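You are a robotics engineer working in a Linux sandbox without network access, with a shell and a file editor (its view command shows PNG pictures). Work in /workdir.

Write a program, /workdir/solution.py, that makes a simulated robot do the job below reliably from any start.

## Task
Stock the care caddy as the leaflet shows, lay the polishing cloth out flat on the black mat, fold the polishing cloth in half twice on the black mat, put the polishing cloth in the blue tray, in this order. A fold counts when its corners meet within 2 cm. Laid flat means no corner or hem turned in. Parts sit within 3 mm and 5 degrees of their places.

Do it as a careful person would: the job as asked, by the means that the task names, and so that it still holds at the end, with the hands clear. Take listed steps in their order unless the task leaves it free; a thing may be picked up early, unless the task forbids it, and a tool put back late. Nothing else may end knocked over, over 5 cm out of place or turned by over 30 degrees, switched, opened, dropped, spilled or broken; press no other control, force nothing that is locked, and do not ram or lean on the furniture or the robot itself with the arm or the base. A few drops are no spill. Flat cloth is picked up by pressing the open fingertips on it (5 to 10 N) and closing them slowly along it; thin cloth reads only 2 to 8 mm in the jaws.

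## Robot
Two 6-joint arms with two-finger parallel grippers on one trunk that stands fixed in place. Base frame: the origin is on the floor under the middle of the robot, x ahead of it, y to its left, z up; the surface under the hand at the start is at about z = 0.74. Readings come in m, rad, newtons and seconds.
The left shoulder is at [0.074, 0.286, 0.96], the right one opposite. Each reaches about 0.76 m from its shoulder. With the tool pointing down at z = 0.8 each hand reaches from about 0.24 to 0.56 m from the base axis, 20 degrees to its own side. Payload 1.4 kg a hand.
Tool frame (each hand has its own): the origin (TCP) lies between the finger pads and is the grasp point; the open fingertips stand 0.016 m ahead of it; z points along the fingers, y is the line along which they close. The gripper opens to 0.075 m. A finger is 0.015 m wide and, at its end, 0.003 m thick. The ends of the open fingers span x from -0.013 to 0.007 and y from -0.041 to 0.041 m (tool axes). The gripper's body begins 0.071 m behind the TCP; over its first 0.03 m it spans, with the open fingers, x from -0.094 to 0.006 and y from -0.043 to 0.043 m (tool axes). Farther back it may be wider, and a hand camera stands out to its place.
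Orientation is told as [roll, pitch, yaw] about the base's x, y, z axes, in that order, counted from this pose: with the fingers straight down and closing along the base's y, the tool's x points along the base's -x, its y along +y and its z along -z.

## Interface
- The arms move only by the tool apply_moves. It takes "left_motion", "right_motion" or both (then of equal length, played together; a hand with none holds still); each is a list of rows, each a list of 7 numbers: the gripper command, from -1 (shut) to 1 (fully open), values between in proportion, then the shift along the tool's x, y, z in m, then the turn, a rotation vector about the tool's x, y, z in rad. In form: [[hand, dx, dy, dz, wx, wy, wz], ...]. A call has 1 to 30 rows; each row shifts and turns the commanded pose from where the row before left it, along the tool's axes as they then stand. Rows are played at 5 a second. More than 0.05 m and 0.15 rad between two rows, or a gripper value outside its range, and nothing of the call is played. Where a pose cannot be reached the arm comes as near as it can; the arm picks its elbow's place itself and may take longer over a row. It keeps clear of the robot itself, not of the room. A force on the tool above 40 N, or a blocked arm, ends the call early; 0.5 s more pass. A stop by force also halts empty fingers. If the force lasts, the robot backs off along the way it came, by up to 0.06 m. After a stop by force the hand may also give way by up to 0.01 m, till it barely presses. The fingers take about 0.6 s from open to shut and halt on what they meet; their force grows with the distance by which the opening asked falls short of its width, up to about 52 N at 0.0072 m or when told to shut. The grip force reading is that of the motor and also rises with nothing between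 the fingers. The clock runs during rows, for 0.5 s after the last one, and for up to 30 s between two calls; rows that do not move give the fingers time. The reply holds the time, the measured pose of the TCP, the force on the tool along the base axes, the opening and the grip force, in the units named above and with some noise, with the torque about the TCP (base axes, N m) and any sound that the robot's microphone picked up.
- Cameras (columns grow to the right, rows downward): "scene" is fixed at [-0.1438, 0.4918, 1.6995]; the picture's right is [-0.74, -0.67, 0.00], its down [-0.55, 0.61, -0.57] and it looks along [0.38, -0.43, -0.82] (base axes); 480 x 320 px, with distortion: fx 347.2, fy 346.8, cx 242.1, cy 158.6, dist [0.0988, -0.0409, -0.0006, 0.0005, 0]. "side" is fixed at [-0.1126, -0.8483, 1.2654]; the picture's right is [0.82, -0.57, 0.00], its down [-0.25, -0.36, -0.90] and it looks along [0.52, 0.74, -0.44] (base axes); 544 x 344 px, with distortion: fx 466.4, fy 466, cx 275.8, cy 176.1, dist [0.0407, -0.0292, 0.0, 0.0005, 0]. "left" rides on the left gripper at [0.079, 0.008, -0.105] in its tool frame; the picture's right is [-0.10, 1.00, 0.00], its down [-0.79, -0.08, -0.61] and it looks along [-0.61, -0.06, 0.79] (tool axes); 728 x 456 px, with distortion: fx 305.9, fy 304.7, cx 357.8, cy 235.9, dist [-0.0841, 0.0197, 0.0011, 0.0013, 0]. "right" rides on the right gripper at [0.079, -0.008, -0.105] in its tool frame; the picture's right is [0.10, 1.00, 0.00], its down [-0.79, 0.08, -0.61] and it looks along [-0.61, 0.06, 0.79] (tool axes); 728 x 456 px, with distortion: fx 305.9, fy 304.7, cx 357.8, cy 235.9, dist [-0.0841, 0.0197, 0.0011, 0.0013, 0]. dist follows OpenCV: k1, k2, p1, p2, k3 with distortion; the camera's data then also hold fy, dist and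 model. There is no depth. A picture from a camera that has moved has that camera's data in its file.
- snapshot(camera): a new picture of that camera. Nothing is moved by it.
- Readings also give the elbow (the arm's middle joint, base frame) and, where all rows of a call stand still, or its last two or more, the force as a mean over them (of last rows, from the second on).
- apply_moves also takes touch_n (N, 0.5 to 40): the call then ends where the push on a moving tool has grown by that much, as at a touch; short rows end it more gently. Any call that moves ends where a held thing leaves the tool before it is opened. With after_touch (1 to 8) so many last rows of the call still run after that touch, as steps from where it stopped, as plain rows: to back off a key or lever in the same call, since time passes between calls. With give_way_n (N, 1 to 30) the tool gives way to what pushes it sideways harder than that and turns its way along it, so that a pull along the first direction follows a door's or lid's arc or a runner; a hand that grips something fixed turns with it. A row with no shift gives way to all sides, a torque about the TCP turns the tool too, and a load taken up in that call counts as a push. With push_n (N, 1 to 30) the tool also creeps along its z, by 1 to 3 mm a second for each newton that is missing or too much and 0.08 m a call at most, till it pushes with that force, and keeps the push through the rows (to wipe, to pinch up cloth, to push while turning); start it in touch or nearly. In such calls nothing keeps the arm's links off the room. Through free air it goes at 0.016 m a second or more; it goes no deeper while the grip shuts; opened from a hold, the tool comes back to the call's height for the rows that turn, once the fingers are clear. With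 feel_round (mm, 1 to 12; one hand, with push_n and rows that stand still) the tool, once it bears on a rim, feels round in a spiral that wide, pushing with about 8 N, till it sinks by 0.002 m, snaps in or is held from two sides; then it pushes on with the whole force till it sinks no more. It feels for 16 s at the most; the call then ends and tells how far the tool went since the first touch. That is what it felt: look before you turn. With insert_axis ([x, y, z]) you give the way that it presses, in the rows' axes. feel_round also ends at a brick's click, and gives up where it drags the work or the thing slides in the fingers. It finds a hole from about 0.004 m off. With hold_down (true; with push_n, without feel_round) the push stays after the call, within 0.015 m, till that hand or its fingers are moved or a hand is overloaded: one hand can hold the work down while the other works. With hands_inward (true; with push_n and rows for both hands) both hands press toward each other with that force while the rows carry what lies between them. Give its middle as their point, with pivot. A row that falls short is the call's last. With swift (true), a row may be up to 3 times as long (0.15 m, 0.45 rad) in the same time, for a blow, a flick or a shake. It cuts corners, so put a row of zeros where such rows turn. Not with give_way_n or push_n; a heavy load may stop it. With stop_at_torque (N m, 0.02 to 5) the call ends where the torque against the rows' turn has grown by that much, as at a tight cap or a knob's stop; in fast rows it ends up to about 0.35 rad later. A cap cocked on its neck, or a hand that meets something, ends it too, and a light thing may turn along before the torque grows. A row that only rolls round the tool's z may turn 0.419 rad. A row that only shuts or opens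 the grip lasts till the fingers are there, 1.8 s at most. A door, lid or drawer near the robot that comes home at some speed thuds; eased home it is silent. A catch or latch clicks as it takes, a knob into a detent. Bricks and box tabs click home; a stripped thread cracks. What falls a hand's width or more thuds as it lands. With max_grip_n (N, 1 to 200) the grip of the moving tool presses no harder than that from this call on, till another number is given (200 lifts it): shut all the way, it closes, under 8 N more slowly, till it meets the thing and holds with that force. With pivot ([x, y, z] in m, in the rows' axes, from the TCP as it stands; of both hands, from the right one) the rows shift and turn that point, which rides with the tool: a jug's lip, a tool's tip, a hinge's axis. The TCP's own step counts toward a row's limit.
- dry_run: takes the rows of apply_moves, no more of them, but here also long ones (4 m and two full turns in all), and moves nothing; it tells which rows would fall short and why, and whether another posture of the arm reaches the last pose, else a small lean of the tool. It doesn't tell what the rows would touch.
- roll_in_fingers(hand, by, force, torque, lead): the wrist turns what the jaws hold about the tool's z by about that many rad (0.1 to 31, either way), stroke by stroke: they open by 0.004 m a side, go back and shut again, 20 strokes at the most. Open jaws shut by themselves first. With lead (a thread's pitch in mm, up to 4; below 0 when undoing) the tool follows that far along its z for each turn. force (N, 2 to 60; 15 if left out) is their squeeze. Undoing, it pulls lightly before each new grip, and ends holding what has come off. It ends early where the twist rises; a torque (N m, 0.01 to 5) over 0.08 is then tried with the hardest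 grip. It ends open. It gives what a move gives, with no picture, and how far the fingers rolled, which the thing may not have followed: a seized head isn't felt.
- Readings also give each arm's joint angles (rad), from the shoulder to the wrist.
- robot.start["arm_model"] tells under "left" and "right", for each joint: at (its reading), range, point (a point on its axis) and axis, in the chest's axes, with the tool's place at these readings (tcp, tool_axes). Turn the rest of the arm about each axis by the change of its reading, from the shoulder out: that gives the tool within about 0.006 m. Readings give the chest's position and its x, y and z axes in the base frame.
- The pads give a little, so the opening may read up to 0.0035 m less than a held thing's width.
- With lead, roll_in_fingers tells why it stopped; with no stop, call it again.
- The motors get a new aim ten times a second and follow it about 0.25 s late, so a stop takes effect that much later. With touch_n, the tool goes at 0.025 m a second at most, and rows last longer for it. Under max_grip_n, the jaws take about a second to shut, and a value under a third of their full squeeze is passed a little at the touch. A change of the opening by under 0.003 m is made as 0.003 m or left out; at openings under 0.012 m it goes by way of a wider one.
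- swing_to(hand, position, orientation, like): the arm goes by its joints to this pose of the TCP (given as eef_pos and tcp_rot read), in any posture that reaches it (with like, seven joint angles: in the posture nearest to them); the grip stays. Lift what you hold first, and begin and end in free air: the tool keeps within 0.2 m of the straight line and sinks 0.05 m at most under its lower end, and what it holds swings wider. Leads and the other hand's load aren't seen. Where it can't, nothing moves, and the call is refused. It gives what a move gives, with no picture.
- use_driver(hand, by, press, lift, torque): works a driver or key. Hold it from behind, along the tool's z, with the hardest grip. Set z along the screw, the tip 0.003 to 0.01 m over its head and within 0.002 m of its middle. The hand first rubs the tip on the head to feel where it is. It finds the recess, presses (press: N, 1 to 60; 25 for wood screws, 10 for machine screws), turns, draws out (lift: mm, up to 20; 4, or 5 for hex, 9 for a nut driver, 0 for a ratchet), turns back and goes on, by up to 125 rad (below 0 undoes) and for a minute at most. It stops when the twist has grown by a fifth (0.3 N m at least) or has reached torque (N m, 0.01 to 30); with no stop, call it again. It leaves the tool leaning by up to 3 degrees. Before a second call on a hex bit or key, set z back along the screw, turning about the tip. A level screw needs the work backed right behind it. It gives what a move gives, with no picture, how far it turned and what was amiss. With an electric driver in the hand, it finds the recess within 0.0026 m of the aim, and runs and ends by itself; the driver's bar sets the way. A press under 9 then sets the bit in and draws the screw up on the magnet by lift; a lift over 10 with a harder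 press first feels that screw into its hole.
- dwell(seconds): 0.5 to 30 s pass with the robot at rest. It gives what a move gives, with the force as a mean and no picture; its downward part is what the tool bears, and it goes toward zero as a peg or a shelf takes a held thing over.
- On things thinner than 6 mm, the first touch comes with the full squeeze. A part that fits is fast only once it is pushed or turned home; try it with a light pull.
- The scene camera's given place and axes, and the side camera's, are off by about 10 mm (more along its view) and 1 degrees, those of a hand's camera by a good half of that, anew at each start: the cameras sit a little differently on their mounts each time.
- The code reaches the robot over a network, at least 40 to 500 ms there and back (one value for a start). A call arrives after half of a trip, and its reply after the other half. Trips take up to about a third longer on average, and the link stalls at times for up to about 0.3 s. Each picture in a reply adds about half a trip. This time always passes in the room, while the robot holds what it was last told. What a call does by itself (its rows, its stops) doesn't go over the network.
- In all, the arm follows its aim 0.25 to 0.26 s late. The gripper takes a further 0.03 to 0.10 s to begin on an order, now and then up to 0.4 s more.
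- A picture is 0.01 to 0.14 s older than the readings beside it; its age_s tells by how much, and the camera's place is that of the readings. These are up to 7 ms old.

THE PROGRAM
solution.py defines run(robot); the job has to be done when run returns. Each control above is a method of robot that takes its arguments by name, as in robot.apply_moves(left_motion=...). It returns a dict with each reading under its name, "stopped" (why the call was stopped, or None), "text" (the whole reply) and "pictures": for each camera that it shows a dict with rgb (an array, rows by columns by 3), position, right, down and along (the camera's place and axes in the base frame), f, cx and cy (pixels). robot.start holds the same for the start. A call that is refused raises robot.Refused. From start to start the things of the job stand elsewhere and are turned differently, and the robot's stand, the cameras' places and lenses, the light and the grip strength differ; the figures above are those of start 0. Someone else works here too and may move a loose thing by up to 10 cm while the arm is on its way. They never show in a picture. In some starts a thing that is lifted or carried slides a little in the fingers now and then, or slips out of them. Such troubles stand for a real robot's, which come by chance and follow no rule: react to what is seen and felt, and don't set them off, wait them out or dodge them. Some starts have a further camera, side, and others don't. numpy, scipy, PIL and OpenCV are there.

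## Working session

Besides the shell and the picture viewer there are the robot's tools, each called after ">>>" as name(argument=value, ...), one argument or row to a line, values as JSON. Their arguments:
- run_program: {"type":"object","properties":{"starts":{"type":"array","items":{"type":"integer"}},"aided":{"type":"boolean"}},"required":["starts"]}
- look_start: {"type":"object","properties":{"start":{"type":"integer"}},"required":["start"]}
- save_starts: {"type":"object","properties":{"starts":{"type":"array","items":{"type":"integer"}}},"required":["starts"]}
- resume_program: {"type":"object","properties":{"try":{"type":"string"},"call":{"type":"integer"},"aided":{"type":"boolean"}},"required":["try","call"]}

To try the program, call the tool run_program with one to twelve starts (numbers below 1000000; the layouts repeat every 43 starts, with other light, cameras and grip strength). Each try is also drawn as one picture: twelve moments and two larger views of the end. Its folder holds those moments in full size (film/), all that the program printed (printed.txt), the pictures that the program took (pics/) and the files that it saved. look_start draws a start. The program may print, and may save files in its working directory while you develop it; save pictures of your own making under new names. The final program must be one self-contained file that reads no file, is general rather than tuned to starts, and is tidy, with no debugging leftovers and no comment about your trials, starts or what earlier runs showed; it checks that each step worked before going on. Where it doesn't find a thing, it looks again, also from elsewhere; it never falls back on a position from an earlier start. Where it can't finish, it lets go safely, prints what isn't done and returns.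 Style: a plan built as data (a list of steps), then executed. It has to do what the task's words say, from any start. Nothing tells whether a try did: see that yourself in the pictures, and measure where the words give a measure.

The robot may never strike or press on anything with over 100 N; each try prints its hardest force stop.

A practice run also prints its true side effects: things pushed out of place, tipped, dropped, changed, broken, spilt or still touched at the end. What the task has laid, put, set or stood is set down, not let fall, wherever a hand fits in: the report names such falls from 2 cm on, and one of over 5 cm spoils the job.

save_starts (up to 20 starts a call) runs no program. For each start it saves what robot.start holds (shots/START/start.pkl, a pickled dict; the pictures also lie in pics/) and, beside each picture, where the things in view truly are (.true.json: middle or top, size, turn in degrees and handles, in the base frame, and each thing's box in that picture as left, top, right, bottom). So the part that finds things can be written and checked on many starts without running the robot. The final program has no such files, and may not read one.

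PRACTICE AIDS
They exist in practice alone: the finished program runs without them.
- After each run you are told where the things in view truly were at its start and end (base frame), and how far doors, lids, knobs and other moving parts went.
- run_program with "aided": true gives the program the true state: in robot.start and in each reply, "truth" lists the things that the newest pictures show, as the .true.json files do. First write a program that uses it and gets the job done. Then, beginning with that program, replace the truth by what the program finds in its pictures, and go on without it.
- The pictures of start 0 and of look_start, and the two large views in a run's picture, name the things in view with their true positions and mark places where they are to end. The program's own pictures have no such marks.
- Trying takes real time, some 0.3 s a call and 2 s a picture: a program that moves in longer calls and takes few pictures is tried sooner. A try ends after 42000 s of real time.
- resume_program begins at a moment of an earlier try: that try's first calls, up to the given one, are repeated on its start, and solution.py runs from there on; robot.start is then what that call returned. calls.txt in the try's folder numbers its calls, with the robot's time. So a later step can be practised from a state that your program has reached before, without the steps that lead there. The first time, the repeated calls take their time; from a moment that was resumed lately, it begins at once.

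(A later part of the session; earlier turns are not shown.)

```bash
cd /workdir; grep -E "act|STATE|MISHAP|blunt" runs/181_start23/log.txt | cut -c1-230 | tail -62
```

```text
[21 t30.0 r118] STATE S0 open 0.26 area 0.0206 
[22 t30.0 r124]   act drape 0.01 ['-']
[41 t62.2 r580] STATE S1 open 0.23 area 0.0172 
[42 t62.2 r587]   act hang 0.39 ['-', '3', 0.24]
[66 t111.5 r1231] STATE S2 open 0.33 area 0.0278 
[67 t111.5 r1244]   act hang 0.11 ['0', '-', 0.24]
[91 t149.4 r1588] STATE S3 open 0.79 area 0.0661 sides [290,324,226,225] fill 0.828 dent 57 yaw 16 off [-22,5] miss [15,11,28,-18] blunt [7,3,2,10] true [25,4,23,-7] z [20,1,5,1]
[92 t149.4 r1594]   act hang 0.75 ['1', '2', 0.24]
[115 t183.9 r1843] STATE S4 open 0.95 area 0.0787 sides [279,283,274,286] fill 0.966 dent 2 yaw 1 off [15,0] miss [13,4,1,12] blunt [9,4,1,11] true [19,-2,-7,17] z [18,1,7,2]
[115 t183.9 r1843]   act turn_out (np.int64(3),)
[118 t189.0 r1855]    blunt 11.5
[138 t215.9 r1961]    blunt 10.5
[159 t243.6 r2055]    blunt 11.9
[162 t248.1 r2066] STATE S5 open 0.98 area 0.0820 sides [283,285,288,289] fill 0.977 dent 2 yaw 1 off [11,3] miss [11,5,1,13] blunt [9,4,1,11] true [17,-1,-7,19] z [18,1,7,1]
[162 t248.1 r2066]   act turn_out (np.int64(0),)
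[165 t252.9 r2075]    blunt 2.6
[168 t257.1 r2087] STATE S6 open 0.98 area 0.0823 sides [284,286,290,288] fill 0.980 dent 2 yaw 1 off [11,3] miss [11,5,2,13] blunt [10,4,2,11] true [18,-1,-6,19] z [18,1,7,1]
[168 t257.1 r2087]   act scrape ('left',)
[186 t282.4 r2189] STATE S7 open 0.96 area 0.0819 sides [284,287,284,289] fill 0.980 dent 2 yaw 1 off [14,-20] miss [11,6,2,11] blunt [9,4,2,10] true [18,0,-6,18] z [18,1,7,1]
[186 t282.4 r2189]   act tauten ()
[217 t312.1 r2327] STATE S8 open 0.98 area 0.0814 sides [284,283,286,285] fill 0.952 dent 2 yaw -0 off [-1,-1] miss [9,3,-1,11] blunt [10,4,2,11] true [15,-2,-9,17] z [18,2,6,3]
[217 t312.1 r2327]   act turn_out (np.int64(3),)
[220 t317.0 r2339]    blunt 12.6
[220 t317.0 r2339] MISHAP the hands cannot get at the cloth there 
[223 t321.5 r2352] STATE S9 open 0.98 area 0.0809 sides [284,282,286,284] fill 0.953 dent 2 yaw 0 off [-2,0] miss [8,3,-1,11] blunt [9,4,2,11] true [15,-4,-9,18] z [18,2,6,3]
[223 t321.5 r2352]   act scrape ('left',)
[244 t349.1 r2458] STATE S10 open 0.97 area 0.0818 sides [284,288,282,289] fill 0.964 dent 2 yaw 1 off [1,-25] miss [10,4,0,10] blunt [10,3,3,10] true [16,-1,-8,18] z [18,2,6,2]
[244 t349.1 r2458]   act tauten ()
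[273 t376.9 r2570] STATE S11 open 0.98 area 0.0818 sides [284,284,286,286] fill 0.966 dent 2 yaw 0 off [-4,1] miss [8,4,0,11] blunt [9,5,3,11] true [14,-2,-7,18] z [17,2,7,1]
[274 t376.9 r2575]   act hang 0.14 ['1', '2', 0.24]
[296 t411.7 r2755] STATE S12 open 0.95 area 0.0793 sides [279,281,278,288] fill 0.967 dent 2 yaw 0 off [14,-6] miss [11,5,-4,12] blunt [9,4,1,11] true [16,2,-12,19] z [17,3,6,2]
[296 t411.7 r2755]   act turn_out (np.int64(3),)
[299 t416.7 r2765]    blunt 12.0
[318 t442.8 r2852]    blunt 12.0
[339 t470.4 r2947]    blunt 12.8
[342 t475.0 r2957] STATE S13 open 0.98 area 0.0814 sides [283,283,286,290] fill 0.968 dent 2 yaw -0 off [11,-3] miss [9,6,-3,14] blunt [9,4,1,11] true [15,2,-12,20] z [17,2,6,1]
[342 t475.0 r2957]   act turn_out (np.int64(0),)
[345 t479.8 r2967]    blunt 2.8
[348 t484.1 r2979] STATE S14 open 0.98 area 0.0815 sides [284,282,287,291] fill 0.963 dent 2 yaw -0 off [10,-3] miss [10,7,-2,15] blunt [11,4,2,10] true [15,3,-13,22] z [17,2,6,1]
[348 t484.1 r2979]   act scrape ('left',)
[368 t511.4 r3086] STATE S15 open 0.97 area 0.0823 sides [286,287,284,291] fill 0.969 dent 4 yaw -1 off [13,-21] miss [10,8,0,12] blunt [9,4,2,10] true [18,5,-8,18] z [17,2,7,2]
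[368 t511.4 r3086]   act tauten ()
[399 t540.9 r3214] STATE S16 open 0.98 area 0.0821 sides [287,285,285,288] fill 0.953 dent 2 yaw -1 off [2,-4] miss [7,5,-4,12] blunt [8,5,1,10] true [13,1,-13,19] z [16,1,6,2]
[399 t540.9 r3214]   act turn_out (np.int64(3),)
[402 t545.9 r3225]    blunt 11.1
[425 t576.0 r3331]    blunt 12.0
[427 t576.0 r3332] MISHAP the hands cannot get at the cloth there 
[430 t580.7 r3345] STATE S17 open 0.98 area 0.0824 sides [287,284,287,289] fill 0.957 dent 2 yaw -1 off [1,-3] miss [8,4,-3,13] blunt [8,5,2,10] true [13,1,-13,20] z [16,1,5,2]
[430 t580.7 r3345]   act scrape ('left',)
[452 t609.3 r3460] STATE S18 open 0.97 area 0.0830 sides [287,289,285,289] fill 0.967 dent 2 yaw -0 off [3,-19] miss [8,4,1,11] blunt [8,5,3,10] true [15,1,-7,18] z [16,1,6,2]
[452 t609.3 r3460]   act tauten ()
[483 t639.0 r3593] STATE S19 open 0.97 area 0.0815 sides [285,284,285,284] fill 0.950 dent 2 yaw -0 off [-3,-3] miss [6,4,-2,11] blunt [9,4,2,11] true [12,0,-10,18] z [16,1,6,2]
```

```bash
cd /workdir; cat dev/x_dev.py | head -70; for d in runs/181_start* runs/178_start*; do echo "== ${d#runs/}"; grep -E "STATE [FGT]|VERDICT" $d/log.txt | sed -E 's/^\[[^]]*\] *//' | cut -c1-215 | paste - - | sed -E 's/ +/ /g; s/VERDICT [A-Z0-9]*//; s/STATE //' ; done
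```

```text
I = lambda v: str((np.array(v)*1000).round().astype(int).tolist()).replace(' ', '')
def corners(): return np.array(TR()['own_corners'])
def label(g):
    if not isinstance(g, Grasp) or not TR(): return g if not isinstance(g, Grasp) else '?'
    d = np.linalg.norm((corners() - g.tip)[:, :2], axis=1); return f"{np.argmin(d)}{'' if np.sort(d)[1] > 0.035 else '+'}" if d.min() < 0.022 else '-'
def short_trace(): return ' | '.join(l.strip()[-70:] for l in traceback.format_exc().splitlines() if ('File' in l and 'solution' in l) or 'Error' in l)[-500:]
def state(h, t):
    if h.quad is None: return
    k = corners(); D = np.linalg.norm(k[:, None]-k[None], axis=2); f, q = h.seen, h.quad; more = ''
    if f.area > 0.06 or t[0] != 'S':
        ids = [int(np.argmin(np.linalg.norm(k-p, axis=1))) for p in q.corners]
        more = f"sides {I(q.sides)} fill {q.fill:.3f} dent {I(q.dent)} yaw {math.degrees(q.yaw):.0f} "
        if t[0] == 'S': more += f"off {I((q.middle-h.best_place())[:2])} miss {I(q.missing)} blunt {I(q.blunt)} true {I([(k[i]-p)@w for i, p, w in zip(ids, q.corners, q.inwards)])} z {I(k[ids, 2]-0.744)}"
        else: more += f"box {I(q.box)} mat {int(h.on_mat())} " + (f"at {I(k - np.r_[k.mean(0)[:2], MAT_Z])} MAX {D.max()*1000:.0f} xy {np.linalg.norm((k[:, None]-k[None])[..., :2], axis=2).max()*1000:.0f}" if D.max() < 0.12 else "MEET " + str({f'{i}{j}': int(D[i, j]*1000) for i in range(4) for j in range(i) if D[i, j] < 0.12}).replace(' ', '').replace("'", '') + f" z {I(k[:, 2] - MAT_Z)} xy {I((k - q.middle)[:, :2])}")
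        if t[0] == 'T': more += f" tray {I(np.abs(h.in_tray_axes(f.outline)).max(0))} mid {I(h.in_tray_axes(f.middle))} top {TR()['top_z']}"
    say('STATE', t, f"open {TR()['lies_open']} area {f.area:.4f}", more); checkpoint(h.cell, h)
def checkpoint(c, h=None):
    os.makedirs('ck', exist_ok=True)
    st = {k: v for k, v in c.rig.robot.start.items() if k != 'pictures'}
    if not os.path.exists('ck/start.pkl'): pickle.dump(dict(st, pictures={s: c.rig.robot.start['pictures'][s] for s in SIDES}), open('ck/start.pkl', 'wb'))
    more = dict(things={n: (type(t).__name__, t.__dict__) for n, t in c.room.things.items()}, tray=c.tray.place, caddy=c.caddy.place)
    if h is not None and hasattr(h, 'mem'): more['h'] = dict(mem=h.mem); more['quad'] = {k: v for k, v in h.quad.__dict__.items() if isinstance(v, (np.ndarray, float, int, list))}
    k = _STATE['stocking']; more['loose'] = [p.name for p in k.loose]; more['poses'] = {p.name: v for p, v in k.poses.items()}
    pickle.dump(dict(hands={s: {k: v for k, v in h.__dict__.items() if k != 'arm'} for s, h in c.hands.items()}, errors={s: a.errors for s, a in c.arms.items()},
                     sightings=pickle.dumps([]), mat=c.mat.place, truth=dict(_STATE['truth']), calls=_STATE['calls'], **more), open(f"ck/{_STATE['calls']}.pkl", 'wb'))
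def parts_by_truth(c):
    for p in PARTS:
        if TR(p.name): c.room.things[p.name] = p.post(standing(at_height(TR(p.name)['centre'], TR(p.name)['foot_top_z'][0])))
_KINDS = {'lay the': 'S', 'find the polishing': 'S', 'fold the polishing cloth in half again': 'G', 'fold the': 'F', 'put the': 'T'}
def kind(step): return next((v for k, v in _KINDS.items() if step.name.startswith(k)), None)
def begin(step):
    _STATE['n'] = _STATE.get('n', -1) + (kind(step) is not None); _STATE['label'] = f"{kind(step)}{_STATE['n']}" if kind(step) else ''
    tag(('over ' if step.name.startswith('find the pol') else 'do ') + _STATE['label'] if kind(step) else 'survey' if step.name.startswith('find') else 'stock')
def tag(t): _STATE['tag'] = 'over ' + _STATE['label'] if t == 'over' else t
def after(step):
    if kind(step) and TR(): state(_STATE['cloth'], _STATE['label'])
    elif not kind(step) and _STATE['cell'].caddy is not None: checkpoint(_STATE['cell'])
_WORDS = next((l.split()[1:] for l in open('/workdir/dev/resume.txt') if l.strip() and l.split()[0] == os.path.basename(os.getcwd())[:3]), [])
def first_step(plan):
    c, h, k = _STATE['cell'], plan[6].actions[0][1].__self__, plan[1].put_down.__self__; _STATE.update(cloth=h, stocking=k)
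    if _WORDS == ['cloth']:
        tag('survey'); c.survey(); parts_by_truth(c); return 6
    if not _WORDS: return 0
    d = pickle.load(open(f'/workdir/runs/{_WORDS[0]}/ck/{_WORDS[1]}.pkl', 'rb'))
    for s in SIDES: 'probe' in _WORDS[2] or c.hands[s].__dict__.update(d['hands'][s]); c.arms[s].errors = d['errors'][s]
    c.mat, c.tray, c.caddy = Mat(d['mat']), Tray(d['tray']), Caddy(d['caddy']); _STATE['truth'] = d['truth']; _STATE['calls'] = d['calls']
    for n, (cls, x) in d['things'].items(): t = globals()[cls].__new__(globals()[cls]); t.__dict__.update(x); c.room.things[n] = t
    h.__dict__.update(d.get('h', {}))
    if 'quad' in d: h.quad = Quad.__new__(Quad); h.quad.__dict__.update(d['quad'])
    if 'loose' in d: k.loose = [p for p in PARTS if p.name in d['loose']]; k.poses = {p: d['poses'][p.name] for p in PARTS if p.name in d['poses']}
    def look(t='S'): _STATE['label'] = t + 'r'; tag('over'); h.find_in_tray() if t == 'T' else h.find(); state(h, t + 'r'); tag('do')
    def upto(n): del plan[n:]
    for n in ' '.join(_WORDS[2:]).split(';'):
        try: result = eval(n, dict(globals(), c=c, h=h, k=k, look=look, plan=plan, upto=upto))
        except Exception: say('ERROR', short_trace()); result = None; break
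    return result if type(result) is int else len(plan)
def probe(h, places):
    c = h.cell; x, y, _ = h.middle
    c.travel({side: c.stance(side, [max(x - 0.06, 0.27), y + hand.sign * 0.21, 1.06], -hand.sign * 0.9) for side, hand in h.hands.items()}, dict.fromkeys(SIDES, OPEN_WIDTH), rest=1)
    class Done(Exception): pass
    def stop(poses, *a): raise Done(str({s: (round(math.degrees(heading(p[:3, 1]))) - 90, round(math.degrees(math.acos(-p[2, 2])))) for s, p in poses.items()}))
    h.hover = stop
    for dx, dy, yaw in places:
        q = h.quad = Quad.__new__(Quad); q.yaw = math.radians(yaw); q.middle = h.best_place() + [dx, dy, 0.003]
        q.corners = q.middle + 0.2 * level(q.yaw + np.radians([-135, -45, 45, 135]))
        try: h.fold_once()
        except Done as e: say('ok', dx, dy, yaw, e)
        except Hindered as e: say('no', dx, dy, yaw)
STOPS, BESIDE, SHRINK, SHORT, WATCH, DEEP, ROLL, MODE = [], 0.024, 0.012, 0.047, True, 0.022, 0.35, 'D'
== 181_start1
F12 open 0.51 area 0.0420 sides [144,289,143,290] fill 0.969 dent 1 yaw 0 box [148,293] mat 1 MEET {10:9,32:6} z [8,1,1,6] xy [[71,-136],[66,-141],[64,147],[61,145]]	 ruffle [8,9] miss [5,2,1,3] 1
G13 open 0.26 area 0.0218 sides [148,148,150,142] fill 0.977 dent 1 yaw -3 box [151,148] mat 1 at [[2,0,4],[-1,-3,1],[2,2,13],[-3,0,8]] MAX 13 xy 6	 ruffle [15,13] miss [2,6,5,3] 1
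T14 open 0.26 area 0.0215 sides [148,148,147,141] fill 0.979 dent 2 yaw -5 box [150,147] mat 0 at [[1,0,4],[-1,1,1],[2,2,12],[-3,-2,8]] MAX 11 xy 6 tray [93,96] mid [18,22] top 0.763	 ruffle [8,0] miss [2,2,4,3] 1
== 181_start18
F4 open 0.5 area 0.0405 sides [152,294,130,287] fill 0.942 dent 5 yaw 0 box [146,295] mat 1 MEET {10:8,32:16} z [7,1,1,5] xy [[62,-141],[60,-136],[38,150],[52,143]]	 ruffle [36,4] miss [8,2,11,2] 0
G5 open 0.27 area 0.0214 sides [146,140,147,152] fill 0.953 dent 3 yaw -4 box [148,152] mat 1 at [[26,-1,6],[25,4,1],[-25,1,10],[-25,-3,8]] MAX 51 xy 51	 ruffle [49,6] miss [2,2,7,4] 1
T6 open 0.28 area 0.0214 sides [144,144,143,149] fill 0.965 dent 2 yaw 6 box [146,152] mat 0 at [[15,-6,5],[14,0,1],[-13,5,9],[-16,1,7]] MAX 31 xy 31 tray [86,85] mid [13,8] top 0.777	 ruffle [28,20] miss [2,1,1,2] 0
F15 open 0.54 area 0.0437 sides [144,297,153,295] fill 0.919 dent 11 yaw -1 box [155,307] mat 1 MEET {21:21,30:48} z [4,1,1,1] xy [[18,156],[52,-128],[53,-149],[62,137]]	 ruffle [31,7] miss [1,6,11,3] 0
G16 open 0.27 area 0.0217 sides [137,148,155,149] fill 0.903 dent 5 yaw -1 box [160,150] mat 1 at [[-37,-3,15],[16,9,1],[18,-12,1],[4,6,16]] MAX 57 xy 56	 ruffle [62,26] miss [-2,4,5,6] 0
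T17 open 0.28 area 0.0215 sides [132,154,152,144] fill 0.871 dent 4 yaw 11 box [157,157] mat 0 at [[-38,-6,12],[13,10,1],[21,-11,1],[3,8,14]] MAX 60 xy 59 tray [89,88] mid [14,5] top 0.785	 ruffle [58,9] miss [-2,1,3,3] 0
== 181_start22
F9 open 0.53 area 0.0422 sides [141,290,147,291] fill 0.967 dent 4 yaw -1 box [148,295] mat 1 MEET {21:28,30:21} z [19,20,1,10] xy [[32,-142],[49,129],[62,145],[52,-142]]	 ruffle [18,6] miss [2,4,6,5] 1
G10 open 0.35 area 0.0278 sides [234,143,148,268] fill 0.672 dent 68 yaw -11 box [201,205] mat 0 MEET {10:30,30:21,31:27} z [19,4,5,10] xy [[24,-74],[34,-50],[123,66],[43,-75]]	 ruffle [66,47] miss [107,-25,0,4] 0
== 181_start23
== 181_start3
F7 open 0.52 area 0.0427 sides [146,289,147,293] fill 0.986 dent 1 yaw -0 box [148,293] mat 1 MEET {21:2,30:30} z [1,1,3,27] xy [[51,148],[62,-137],[62,-139],[43,135]]	 ruffle [14,5] miss [2,2,7,4] 1
G8 open 0.27 area 0.0211 sides [144,140,149,143] fill 0.974 dent 1 yaw -1 box [151,143] mat 1 at [[-1,4,23],[6,0,1],[6,-1,3],[-10,-2,4]] MAX 23 xy 16	 ruffle [9,10] miss [2,0,5,3] 1
T9 open 0.26 area 0.0211 sides [143,150,148,136] fill 0.955 dent 3 yaw 3 box [150,148] mat 0 at [[-1,3,16],[1,2,1],[2,-1,2],[-2,-2,3]] MAX 15 xy 5 tray [80,91] mid [4,16] top 0.76	 ruffle [6,0] miss [2,1,5,2] 1
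== 181_start45
F7 open 0.51 area 0.0409 sides [138,303,139,288] fill 0.954 dent 2 yaw 1 box [142,301] mat 1 MEET {10:13,32:19} z [5,1,1,1] xy [[69,-151],[66,-139],[57,148],[72,136]]	 ruffle [9,8] miss [11,1,15,0] 1
G8 open 0.26 area 0.0210 sides [140,145,153,142] fill 0.922 dent 6 yaw 1 box [156,146] mat 1 at [[2,-6,2],[0,7,1],[-5,-2,15],[4,3,14]] MAX 17 xy 13	 ruffle [37,10] miss [5,9,3,8] 0
T9 open 0.27 area 0.0221 sides [147,158,143,146] fill 0.952 dent 2 yaw -15 box [148,156] mat 0 at [[-5,-13,3],[4,3,1],[-3,6,17],[4,5,14]] MAX 24 xy 20 tray [93,91] mid [11,12] top 0.764	 ruffle [17,16] miss [6,7,4,3] 1
== 181_start50
F6 open 0.52 area 0.0420 sides [143,282,145,295] fill 0.967 dent 3 yaw -1 box [148,293] mat 1 MEET {10:29,32:2} z [1,27,3,1] xy [[67,-146],[56,-137],[70,132],[72,132]]	 ruffle [12,13] miss [5,2,6,2] 1
G7 open 0.52 area 0.0417 sides [143,282,145,293] fill 0.966 dent 3 yaw -1 box [148,291] mat 1 MEET {10:29,32:2} z [1,27,3,1] xy [[67,-146],[56,-137],[70,132],[72,132]]	 ruffle [12,13] miss [5,3,7,4] 0
G8 open 0.26 area 0.0219 sides [147,145,157,144] fill 0.967 dent 2 yaw -4 box [155,147] mat 1 at [[2,-2,1],[-2,-3,8],[-4,0,12],[4,6,10]] MAX 12 xy 10	 ruffle [36,14] miss [4,4,8,4] 1
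T9 open 0.25 area 0.0207 sides [151,142,141,139] fill 0.945 dent 2 yaw 3 box [151,145] mat 0 at [[-1,-5,1],[-2,-6,10],[-3,-3,15],[7,14,9]] MAX 22 xy 22 tray [77,82] mid [-2,5] top 0.765	 ruffle [16,15] miss [-1,7,1,1] 1
== 181_start53
F6 open 0.52 area 0.0417 sides [143,285,144,293] fill 0.983 dent 2 yaw -1 box [145,292] mat 1 MEET {21:6,30:5} z [3,7,1,4] xy [[78,141],[78,-139],[76,-137],[75,145]]	 ruffle [6,6] miss [3,2,4,3] 1
G7 open 0.28 area 0.0221 sides [142,141,147,162] fill 0.930 dent 1 yaw -7 box [148,160] mat 1 at [[-25,-6,11],[20,-6,7],[18,-3,1],[-12,14,8]] MAX 45 xy 45	 ruffle [44,22] miss [2,2,-1,5] 0
T8 open 0.27 area 0.0209 sides [141,136,140,158] fill 0.938 dent 6 yaw 15 box [143,156] mat 0 at [[-25,-14,10],[23,2,6],[20,3,1],[-20,8,7]] MAX 51 xy 51 tray [92,82] mid [12,0] top 0.775	 ruffle [44,0] miss [3,1,-5,4] 1
F13 open 0.52 area 0.0425 sides [143,291,146,292] fill 0.984 dent 2 yaw -1 box [147,293] mat 1 MEET {21:3,30:3} z [2,6,5,1] xy [[81,141],[77,-143],[78,-140],[79,144]]	 ruffle [7,4] miss [3,1,6,2] 1
G14 open 0.27 area 0.0217 sides [144,148,145,148] fill 0.980 dent 3 yaw -5 box [148,150] mat 1 at [[-12,1,18],[13,-12,6],[15,-8,4],[-15,20,29]] MAX 48 xy 43	 ruffle [43,29] miss [3,2,2,2] 0
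T15 open 0.27 area 0.0215 sides [141,142,143,155] fill 0.949 dent 2 yaw 12 box [149,152] mat 0 at [[-9,2,13],[13,-12,6],[13,-8,4],[-18,17,28]] MAX 48 xy 42 tray [82,79] mid [6,3] top 0.774	 ruffle [43,28] miss [3,-1,-3,5] 0
== 181_start54
F7 open 0.52 area 0.0419 sides [138,286,151,291] fill 0.950 dent 2 yaw 0 box [151,292] mat 1 MEET {10:11,32:24} z [1,1,7,9] xy [[58,-136],[64,-146],[67,139],[43,145]]	 ruffle [7,4] miss [1,4,3,5] 1
G8 open 0.28 area 0.0224 sides [157,151,149,145] fill 0.934 dent 4 yaw -0 box [157,153] mat 1 at [[-8,-2,1],[-2,-11,4],[16,9,2],[-5,6,7]] MAX 27 xy 27	 ruffle [21,5] miss [4,15,8,4] 0
T9 open 0.28 area 0.0219 sides [156,142,147,143] fill 0.883 dent 16 yaw -2 box [161,154] mat 0 at [[-11,-7,1],[-7,-17,1],[21,14,1],[-3,9,6]] MAX 42 xy 42 tray [94,91] mid [13,15] top 0.77	 ruffle [16,0] miss [3,12,-3,-2] 0
F17 open 0.52 area 0.0413 sides [142,282,144,293] fill 0.965 dent 2 yaw 0 box [147,292] mat 1 MEET {21:15,30:10} z [19,3,1,10] xy [[58,-133],[52,130],[61,142],[62,-135]]	 ruffle [6,5] miss [2,7,6,4] 1
G18 open 0.26 area 0.0201 sides [147,129,151,140] fill 0.941 dent 2 yaw -2 box [153,139] mat 1 at [[-1,1,14],[-2,-2,17],[4,1,19],[0,1,10]] MAX 10 xy 6	 ruffle [13,9] miss [4,4,5,4] 0
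T19 open 0.26 area 0.0207 sides [147,133,148,144] fill 0.954 dent 1 yaw 1 box [153,142] mat 0 at [[-3,-3,14],[1,1,17],[3,3,18],[-2,-1,10]] MAX 10 xy 8 tray [104,82] mid [23,10] top 0.77	 ruffle [0,6] miss [2,0,-3,5] 1
== 181_start56
F5 open 0.53 area 0.0421 sides [144,286,144,293] fill 0.974 dent 2 yaw -1 box [146,295] mat 1 MEET {10:11,32:7} z [12,1,1,8] xy [[69,141],[69,143],[70,-143],[69,-143]]	 ruffle [4,6] miss [2,1,2,4] 1
G6 open 0.35 area 0.0270 sides [196,217,112,173] fill 0.722 dent 49 yaw -2 box [157,238] mat 1 MEET {20:3,30:2,32:2} z [4,1,1,3] xy [[70,-92],[103,115],[69,-94],[69,-94]]	 ruffle [68,4] miss [37,10,-12,-17] 0
== 181_start60
F9 open 0.52 area 0.0423 sides [148,298,137,290] fill 0.929 dent 10 yaw -0 box [152,300] mat 1 MEET {10:25,32:9} z [4,3,3,2] xy [[33,-149],[55,-136],[51,148],[52,139]]	 ruffle [20,16] miss [7,13,3,-2] 0
G10 open 0.28 area 0.0222 sides [163,150,146,140] fill 0.896 dent 14 yaw -3 box [165,150] mat 1 at [[-27,-8,2],[-4,0,1],[13,-4,3],[17,13,1]] MAX 49 xy 49	 ruffle [25,19] miss [17,8,3,5] 0
T11 open 0.28 area 0.0217 sides [167,145,139,139] fill 0.884 dent 9 yaw 11 box [166,148] mat 0 at [[-23,-17,2],[-3,-4,1],[12,0,3],[13,22,1]] MAX 53 xy 53 tray [102,91] mid [18,10] top 0.767	 ruffle [21,0] miss [13,9,-1,1] 0
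F18 open 0.5 area 0.0426 sides [147,288,144,292] fill 0.974 dent 1 yaw -1 box [150,292] mat 1 MEET {10:2,32:11} z [6,5,5,5] xy [[56,141],[57,143],[55,-141],[44,-137]]	 ruffle [8,9] miss [5,2,1,4] 1
G19 open 0.27 area 0.0219 sides [158,145,152,137] fill 0.933 dent 2 yaw -5 box [162,145] mat 1 at [[3,-3,18],[9,4,15],[0,-3,3],[-11,3,4]] MAX 23 xy 20	 ruffle [17,12] miss [7,7,6,3] 0
T20 open 0.27 area 0.0219 sides [153,143,147,145] fill 0.952 dent 1 yaw 5 box [157,146] mat 0 at [[4,-2,17],[6,4,15],[1,-2,1],[-10,1,3]] MAX 20 xy 16 tray [100,95] mid [21,22] top 0.763	 ruffle [9,0] miss [7,0,2,2] 1
== 181_start9
F8 open 0.52 area 0.0427 sides [145,289,146,294] fill 0.974 dent 1 yaw -1 box [149,293] mat 1 MEET {10:10,32:7} z [10,1,1,3] xy [[76,140],[71,143],[72,-142],[67,-147]]	 ruffle [9,7] miss [5,5,0,6] 1
G9 open 0.27 area 0.0230 sides [158,144,153,153] fill 0.944 dent 6 yaw -4 box [158,154] mat 1 at [[6,-8,3],[4,-5,14],[-3,8,1],[-7,4,1]] MAX 19 xy 18	 ruffle [12,11] miss [11,4,4,4] 0
T10 open 0.27 area 0.0217 sides [157,141,144,145] fill 0.964 dent 1 yaw 9 box [155,145] mat 0 at [[7,-2,4],[4,0,15],[-4,3,1],[-7,-2,2]] MAX 17 xy 14 tray [88,82] mid [4,-2] top 0.76	 ruffle [7,0] miss [11,4,-3,2] 1
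== 178_start10
F6 open 0.5 area 0.0422 sides [145,288,144,293] fill 0.989 dent 1 yaw -0 box [146,292] mat 1 MEET {10:3,32:14} z [2,4,9,1] xy [[76,-137],[73,-138],[77,136],[75,148]]	 ruffle 8 1
G7 open 0.32 area 0.0253 sides [147,149,228,137] fill 0.724 dent 35 yaw 10 box [221,158] mat 1 at [[-35,-37,2],[-38,-38,4],[35,34,9],[38,39,17]] MAX 109 xy 108	 ruffle 56 0
F12 open 0.53 area 0.0425 sides [144,304,142,288] fill 0.936 dent 7 yaw -1 box [149,305] mat 1 MEET {21:16,30:25} z [1,1,8,1] xy [[57,154],[72,-133],[69,-148],[78,140]]	 ruffle 15 0
G13 open 0.28 area 0.0233 sides [158,159,159,142] fill 0.914 dent 10 yaw -3 box [164,155] mat 1 at [[-6,-19,4],[0,18,1],[-5,3,2],[12,-2,14]] MAX 38 xy 37	 ruffle 22 0
== 178_start11
F12 open 0.51 area 0.0422 sides [141,289,148,292] fill 0.974 dent 1 yaw 0 box [148,292] mat 1 MEET {10:26,32:6} z [1,23,7,2] xy [[58,-143],[51,-131],[65,143],[66,139]]	 ruffle 13 1
G13 open 0.28 area 0.0226 sides [165,147,154,138] fill 0.904 dent 9 yaw 3 box [165,152] mat 1 at [[-11,-3,1],[-9,1,2],[9,-2,3],[10,6,4]] MAX 23 xy 23	 ruffle 39 0
T14 open 0.28 area 0.0226 sides [164,148,149,144] fill 0.927 dent 9 yaw 2 box [163,150] mat 0 at [[-10,-1,1],[-9,-1,3],[8,-2,3],[9,5,5]] MAX 20 xy 20 tray [95,87] mid [14,9] top 0.76	 ruffle 18 0
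== 178_start13
F6 open 0.53 area 0.0419 sides [145,289,142,289] fill 0.981 dent 2 yaw 0 box [147,291] mat 1 MEET {10:3,32:16} z [7,6,4,15] xy [[69,140],[69,143],[72,-142],[60,-138]]	 ruffle 8 1
G7 open 0.34 area 0.0266 sides [187,172,116,192] fill 0.751 dent 58 yaw -10 box [171,207] mat 1 MEET {20:30,30:34,32:17} z [8,1,3,15] xy [[75,-64],[93,70],[59,-89],[48,-84]]	 ruffle 60 0
== 178_start15
F7 open 0.51 area 0.0424 sides [145,281,146,297] fill 0.970 dent 2 yaw 1 box [149,293] mat 1 MEET {10:11,32:4} z [11,1,3,5] xy [[66,148],[61,152],[74,-127],[77,-129]]	 ruffle 14 1
G8 open 0.51 area 0.0424 sides [145,281,146,297] fill 0.975 dent 2 yaw 0 box [148,293] mat 1 MEET {10:11,32:4} z [11,1,3,5] xy [[67,148],[62,152],[75,-127],[78,-129]]	 ruffle 14 0
G9 open 0.28 area 0.0229 sides [185,163,147,172] fill 0.784 dent 38 yaw -18 box [170,172] mat 1 at [[16,60,5],[14,32,3],[-17,-45,2],[-15,-48,4]] MAX 113 xy 113	 ruffle 57 0
== 178_start17
F6 open 0.53 area 0.0428 sides [148,290,144,293] fill 0.979 dent 2 yaw -0 box [149,294] mat 1 MEET {21:8,30:3} z [5,6,4,2] xy [[56,-143],[54,136],[56,144],[57,-142]]	 ruffle 6 1
G7 open 0.28 area 0.0233 sides [144,150,159,158] fill 0.945 dent 4 yaw -2 box [158,156] mat 1 at [[7,3,2],[-24,10,5],[8,-18,3],[8,4,1]] MAX 43 xy 43	 ruffle 9 1
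T8 open 0.27 area 0.0223 sides [141,148,153,153] fill 0.954 dent 4 yaw 10 box [153,152] mat 0 at [[7,4,2],[-25,6,4],[12,-15,4],[7,6,1]] MAX 42 xy 42 tray [92,84] mid [-13,4] top 0.764	 ruffle 0 1
== 178_start18
F10 open 0.51 area 0.0412 sides [138,297,143,288] fill 0.957 dent 1 yaw -5 box [145,298] mat 1 MEET {21:12,30:22} z [1,1,8,18] xy [[33,-150],[63,134],[65,144],[38,-136]]	 ruffle 26 1
G11 open 0.27 area 0.0211 sides [150,140,146,145] fill 0.953 dent 3 yaw -5 box [151,146] mat 1 at [[-12,-4,1],[7,8,14],[6,-9,5],[-2,4,2]] MAX 26 xy 22	 ruffle 16 1
== 178_start2
F9 open 0.49 area 0.0418 sides [143,289,142,292] fill 0.978 dent 1 yaw 0 box [146,292] mat 1 MEET {10:2,32:3} z [2,3,4,3] xy [[71,-146],[72,-144],[74,138],[71,139]]	 ruffle 7 1
G10 open 0.26 area 0.0219 sides [157,148,145,141] fill 0.954 dent 3 yaw 3 box [155,149] mat 1 at [[-2,-1,1],[-1,0,2],[1,-2,7],[2,3,9]] MAX 10 xy 6	 ruffle 20 0
== 178_start22
F9 open 0.49 area 0.0409 sides [131,294,147,288] fill 0.937 dent 2 yaw -1 box [148,295] mat 1 MEET {10:26,32:4} z [1,22,6,4] xy [[45,-146],[51,-131],[58,144],[58,140]]	 ruffle 14 0
G10 open 0.26 area 0.0212 sides [149,145,146,145] fill 0.932 dent 4 yaw 1 box [154,148] mat 1 at [[-13,-9,1],[-4,-5,1],[7,2,1],[11,12,3]] MAX 33 xy 33	 ruffle 17 0
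== 178_start23
F6 open 0.52 area 0.0428 sides [145,284,150,296] fill 0.957 dent 4 yaw -1 box [152,294] mat 1 MEET {21:9,30:2} z [6,4,1,4] xy [[78,-139],[69,135],[75,142],[78,-140]]	 ruffle 7 1
G7 open 0.27 area 0.0232 sides [166,140,148,156] fill 0.903 dent 2 yaw 1 box [167,154] mat 1 at [[-5,3,3],[2,-4,7],[8,-1,14],[-4,2,1]] MAX 18 xy 14	 ruffle 11 0
T8 open 0.26 area 0.0216 sides [157,139,144,145] fill 0.936 dent 1 yaw 6 box [158,146] mat 0 at [[-4,-1,3],[2,-1,3],[6,1,10],[-3,0,1]] MAX 13 xy 10 tray [88,81] mid [6,2] top 0.761	 ruffle 0 1
== 178_start31
== 178_start44
F8 open 0.5 area 0.0420 sides [144,285,144,292] fill 0.982 dent 2 yaw -0 box [146,292] mat 1 MEET {10:18,32:7} z [17,1,2,7] xy [[56,-133],[65,-136],[58,146],[63,143]]	 ruffle 7 1
G9 open 0.27 area 0.0218 sides [144,151,146,150] fill 0.955 dent 1 yaw -2 box [150,152] mat 1 at [[-1,8,7],[3,10,1],[-3,-8,14],[1,-11,7]] MAX 23 xy 21	 ruffle 45 0
== 178_start52
F13 open 0.53 area 0.0426 sides [144,287,146,292] fill 0.972 dent 3 yaw -0 box [150,292] mat 1 MEET {10:13,32:13} z [1,12,13,1] xy [[72,-142],[65,-138],[70,139],[73,143]]	 ruffle 11 1
G14 open 0.53 area 0.0426 sides [144,288,146,292] fill 0.972 dent 2 yaw -0 box [150,292] mat 1 MEET {10:13,32:13} z [1,12,13,1] xy [[72,-142],[65,-138],[70,139],[73,143]]	 ruffle 11 0
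G15 open 0.27 area 0.0219 sides [145,147,155,145] fill 0.947 dent 2 yaw -3 box [157,148] mat 1 at [[3,5,1],[1,8,6],[1,-7,1],[-6,-7,12]] MAX 19 xy 17	 ruffle 43 0
```

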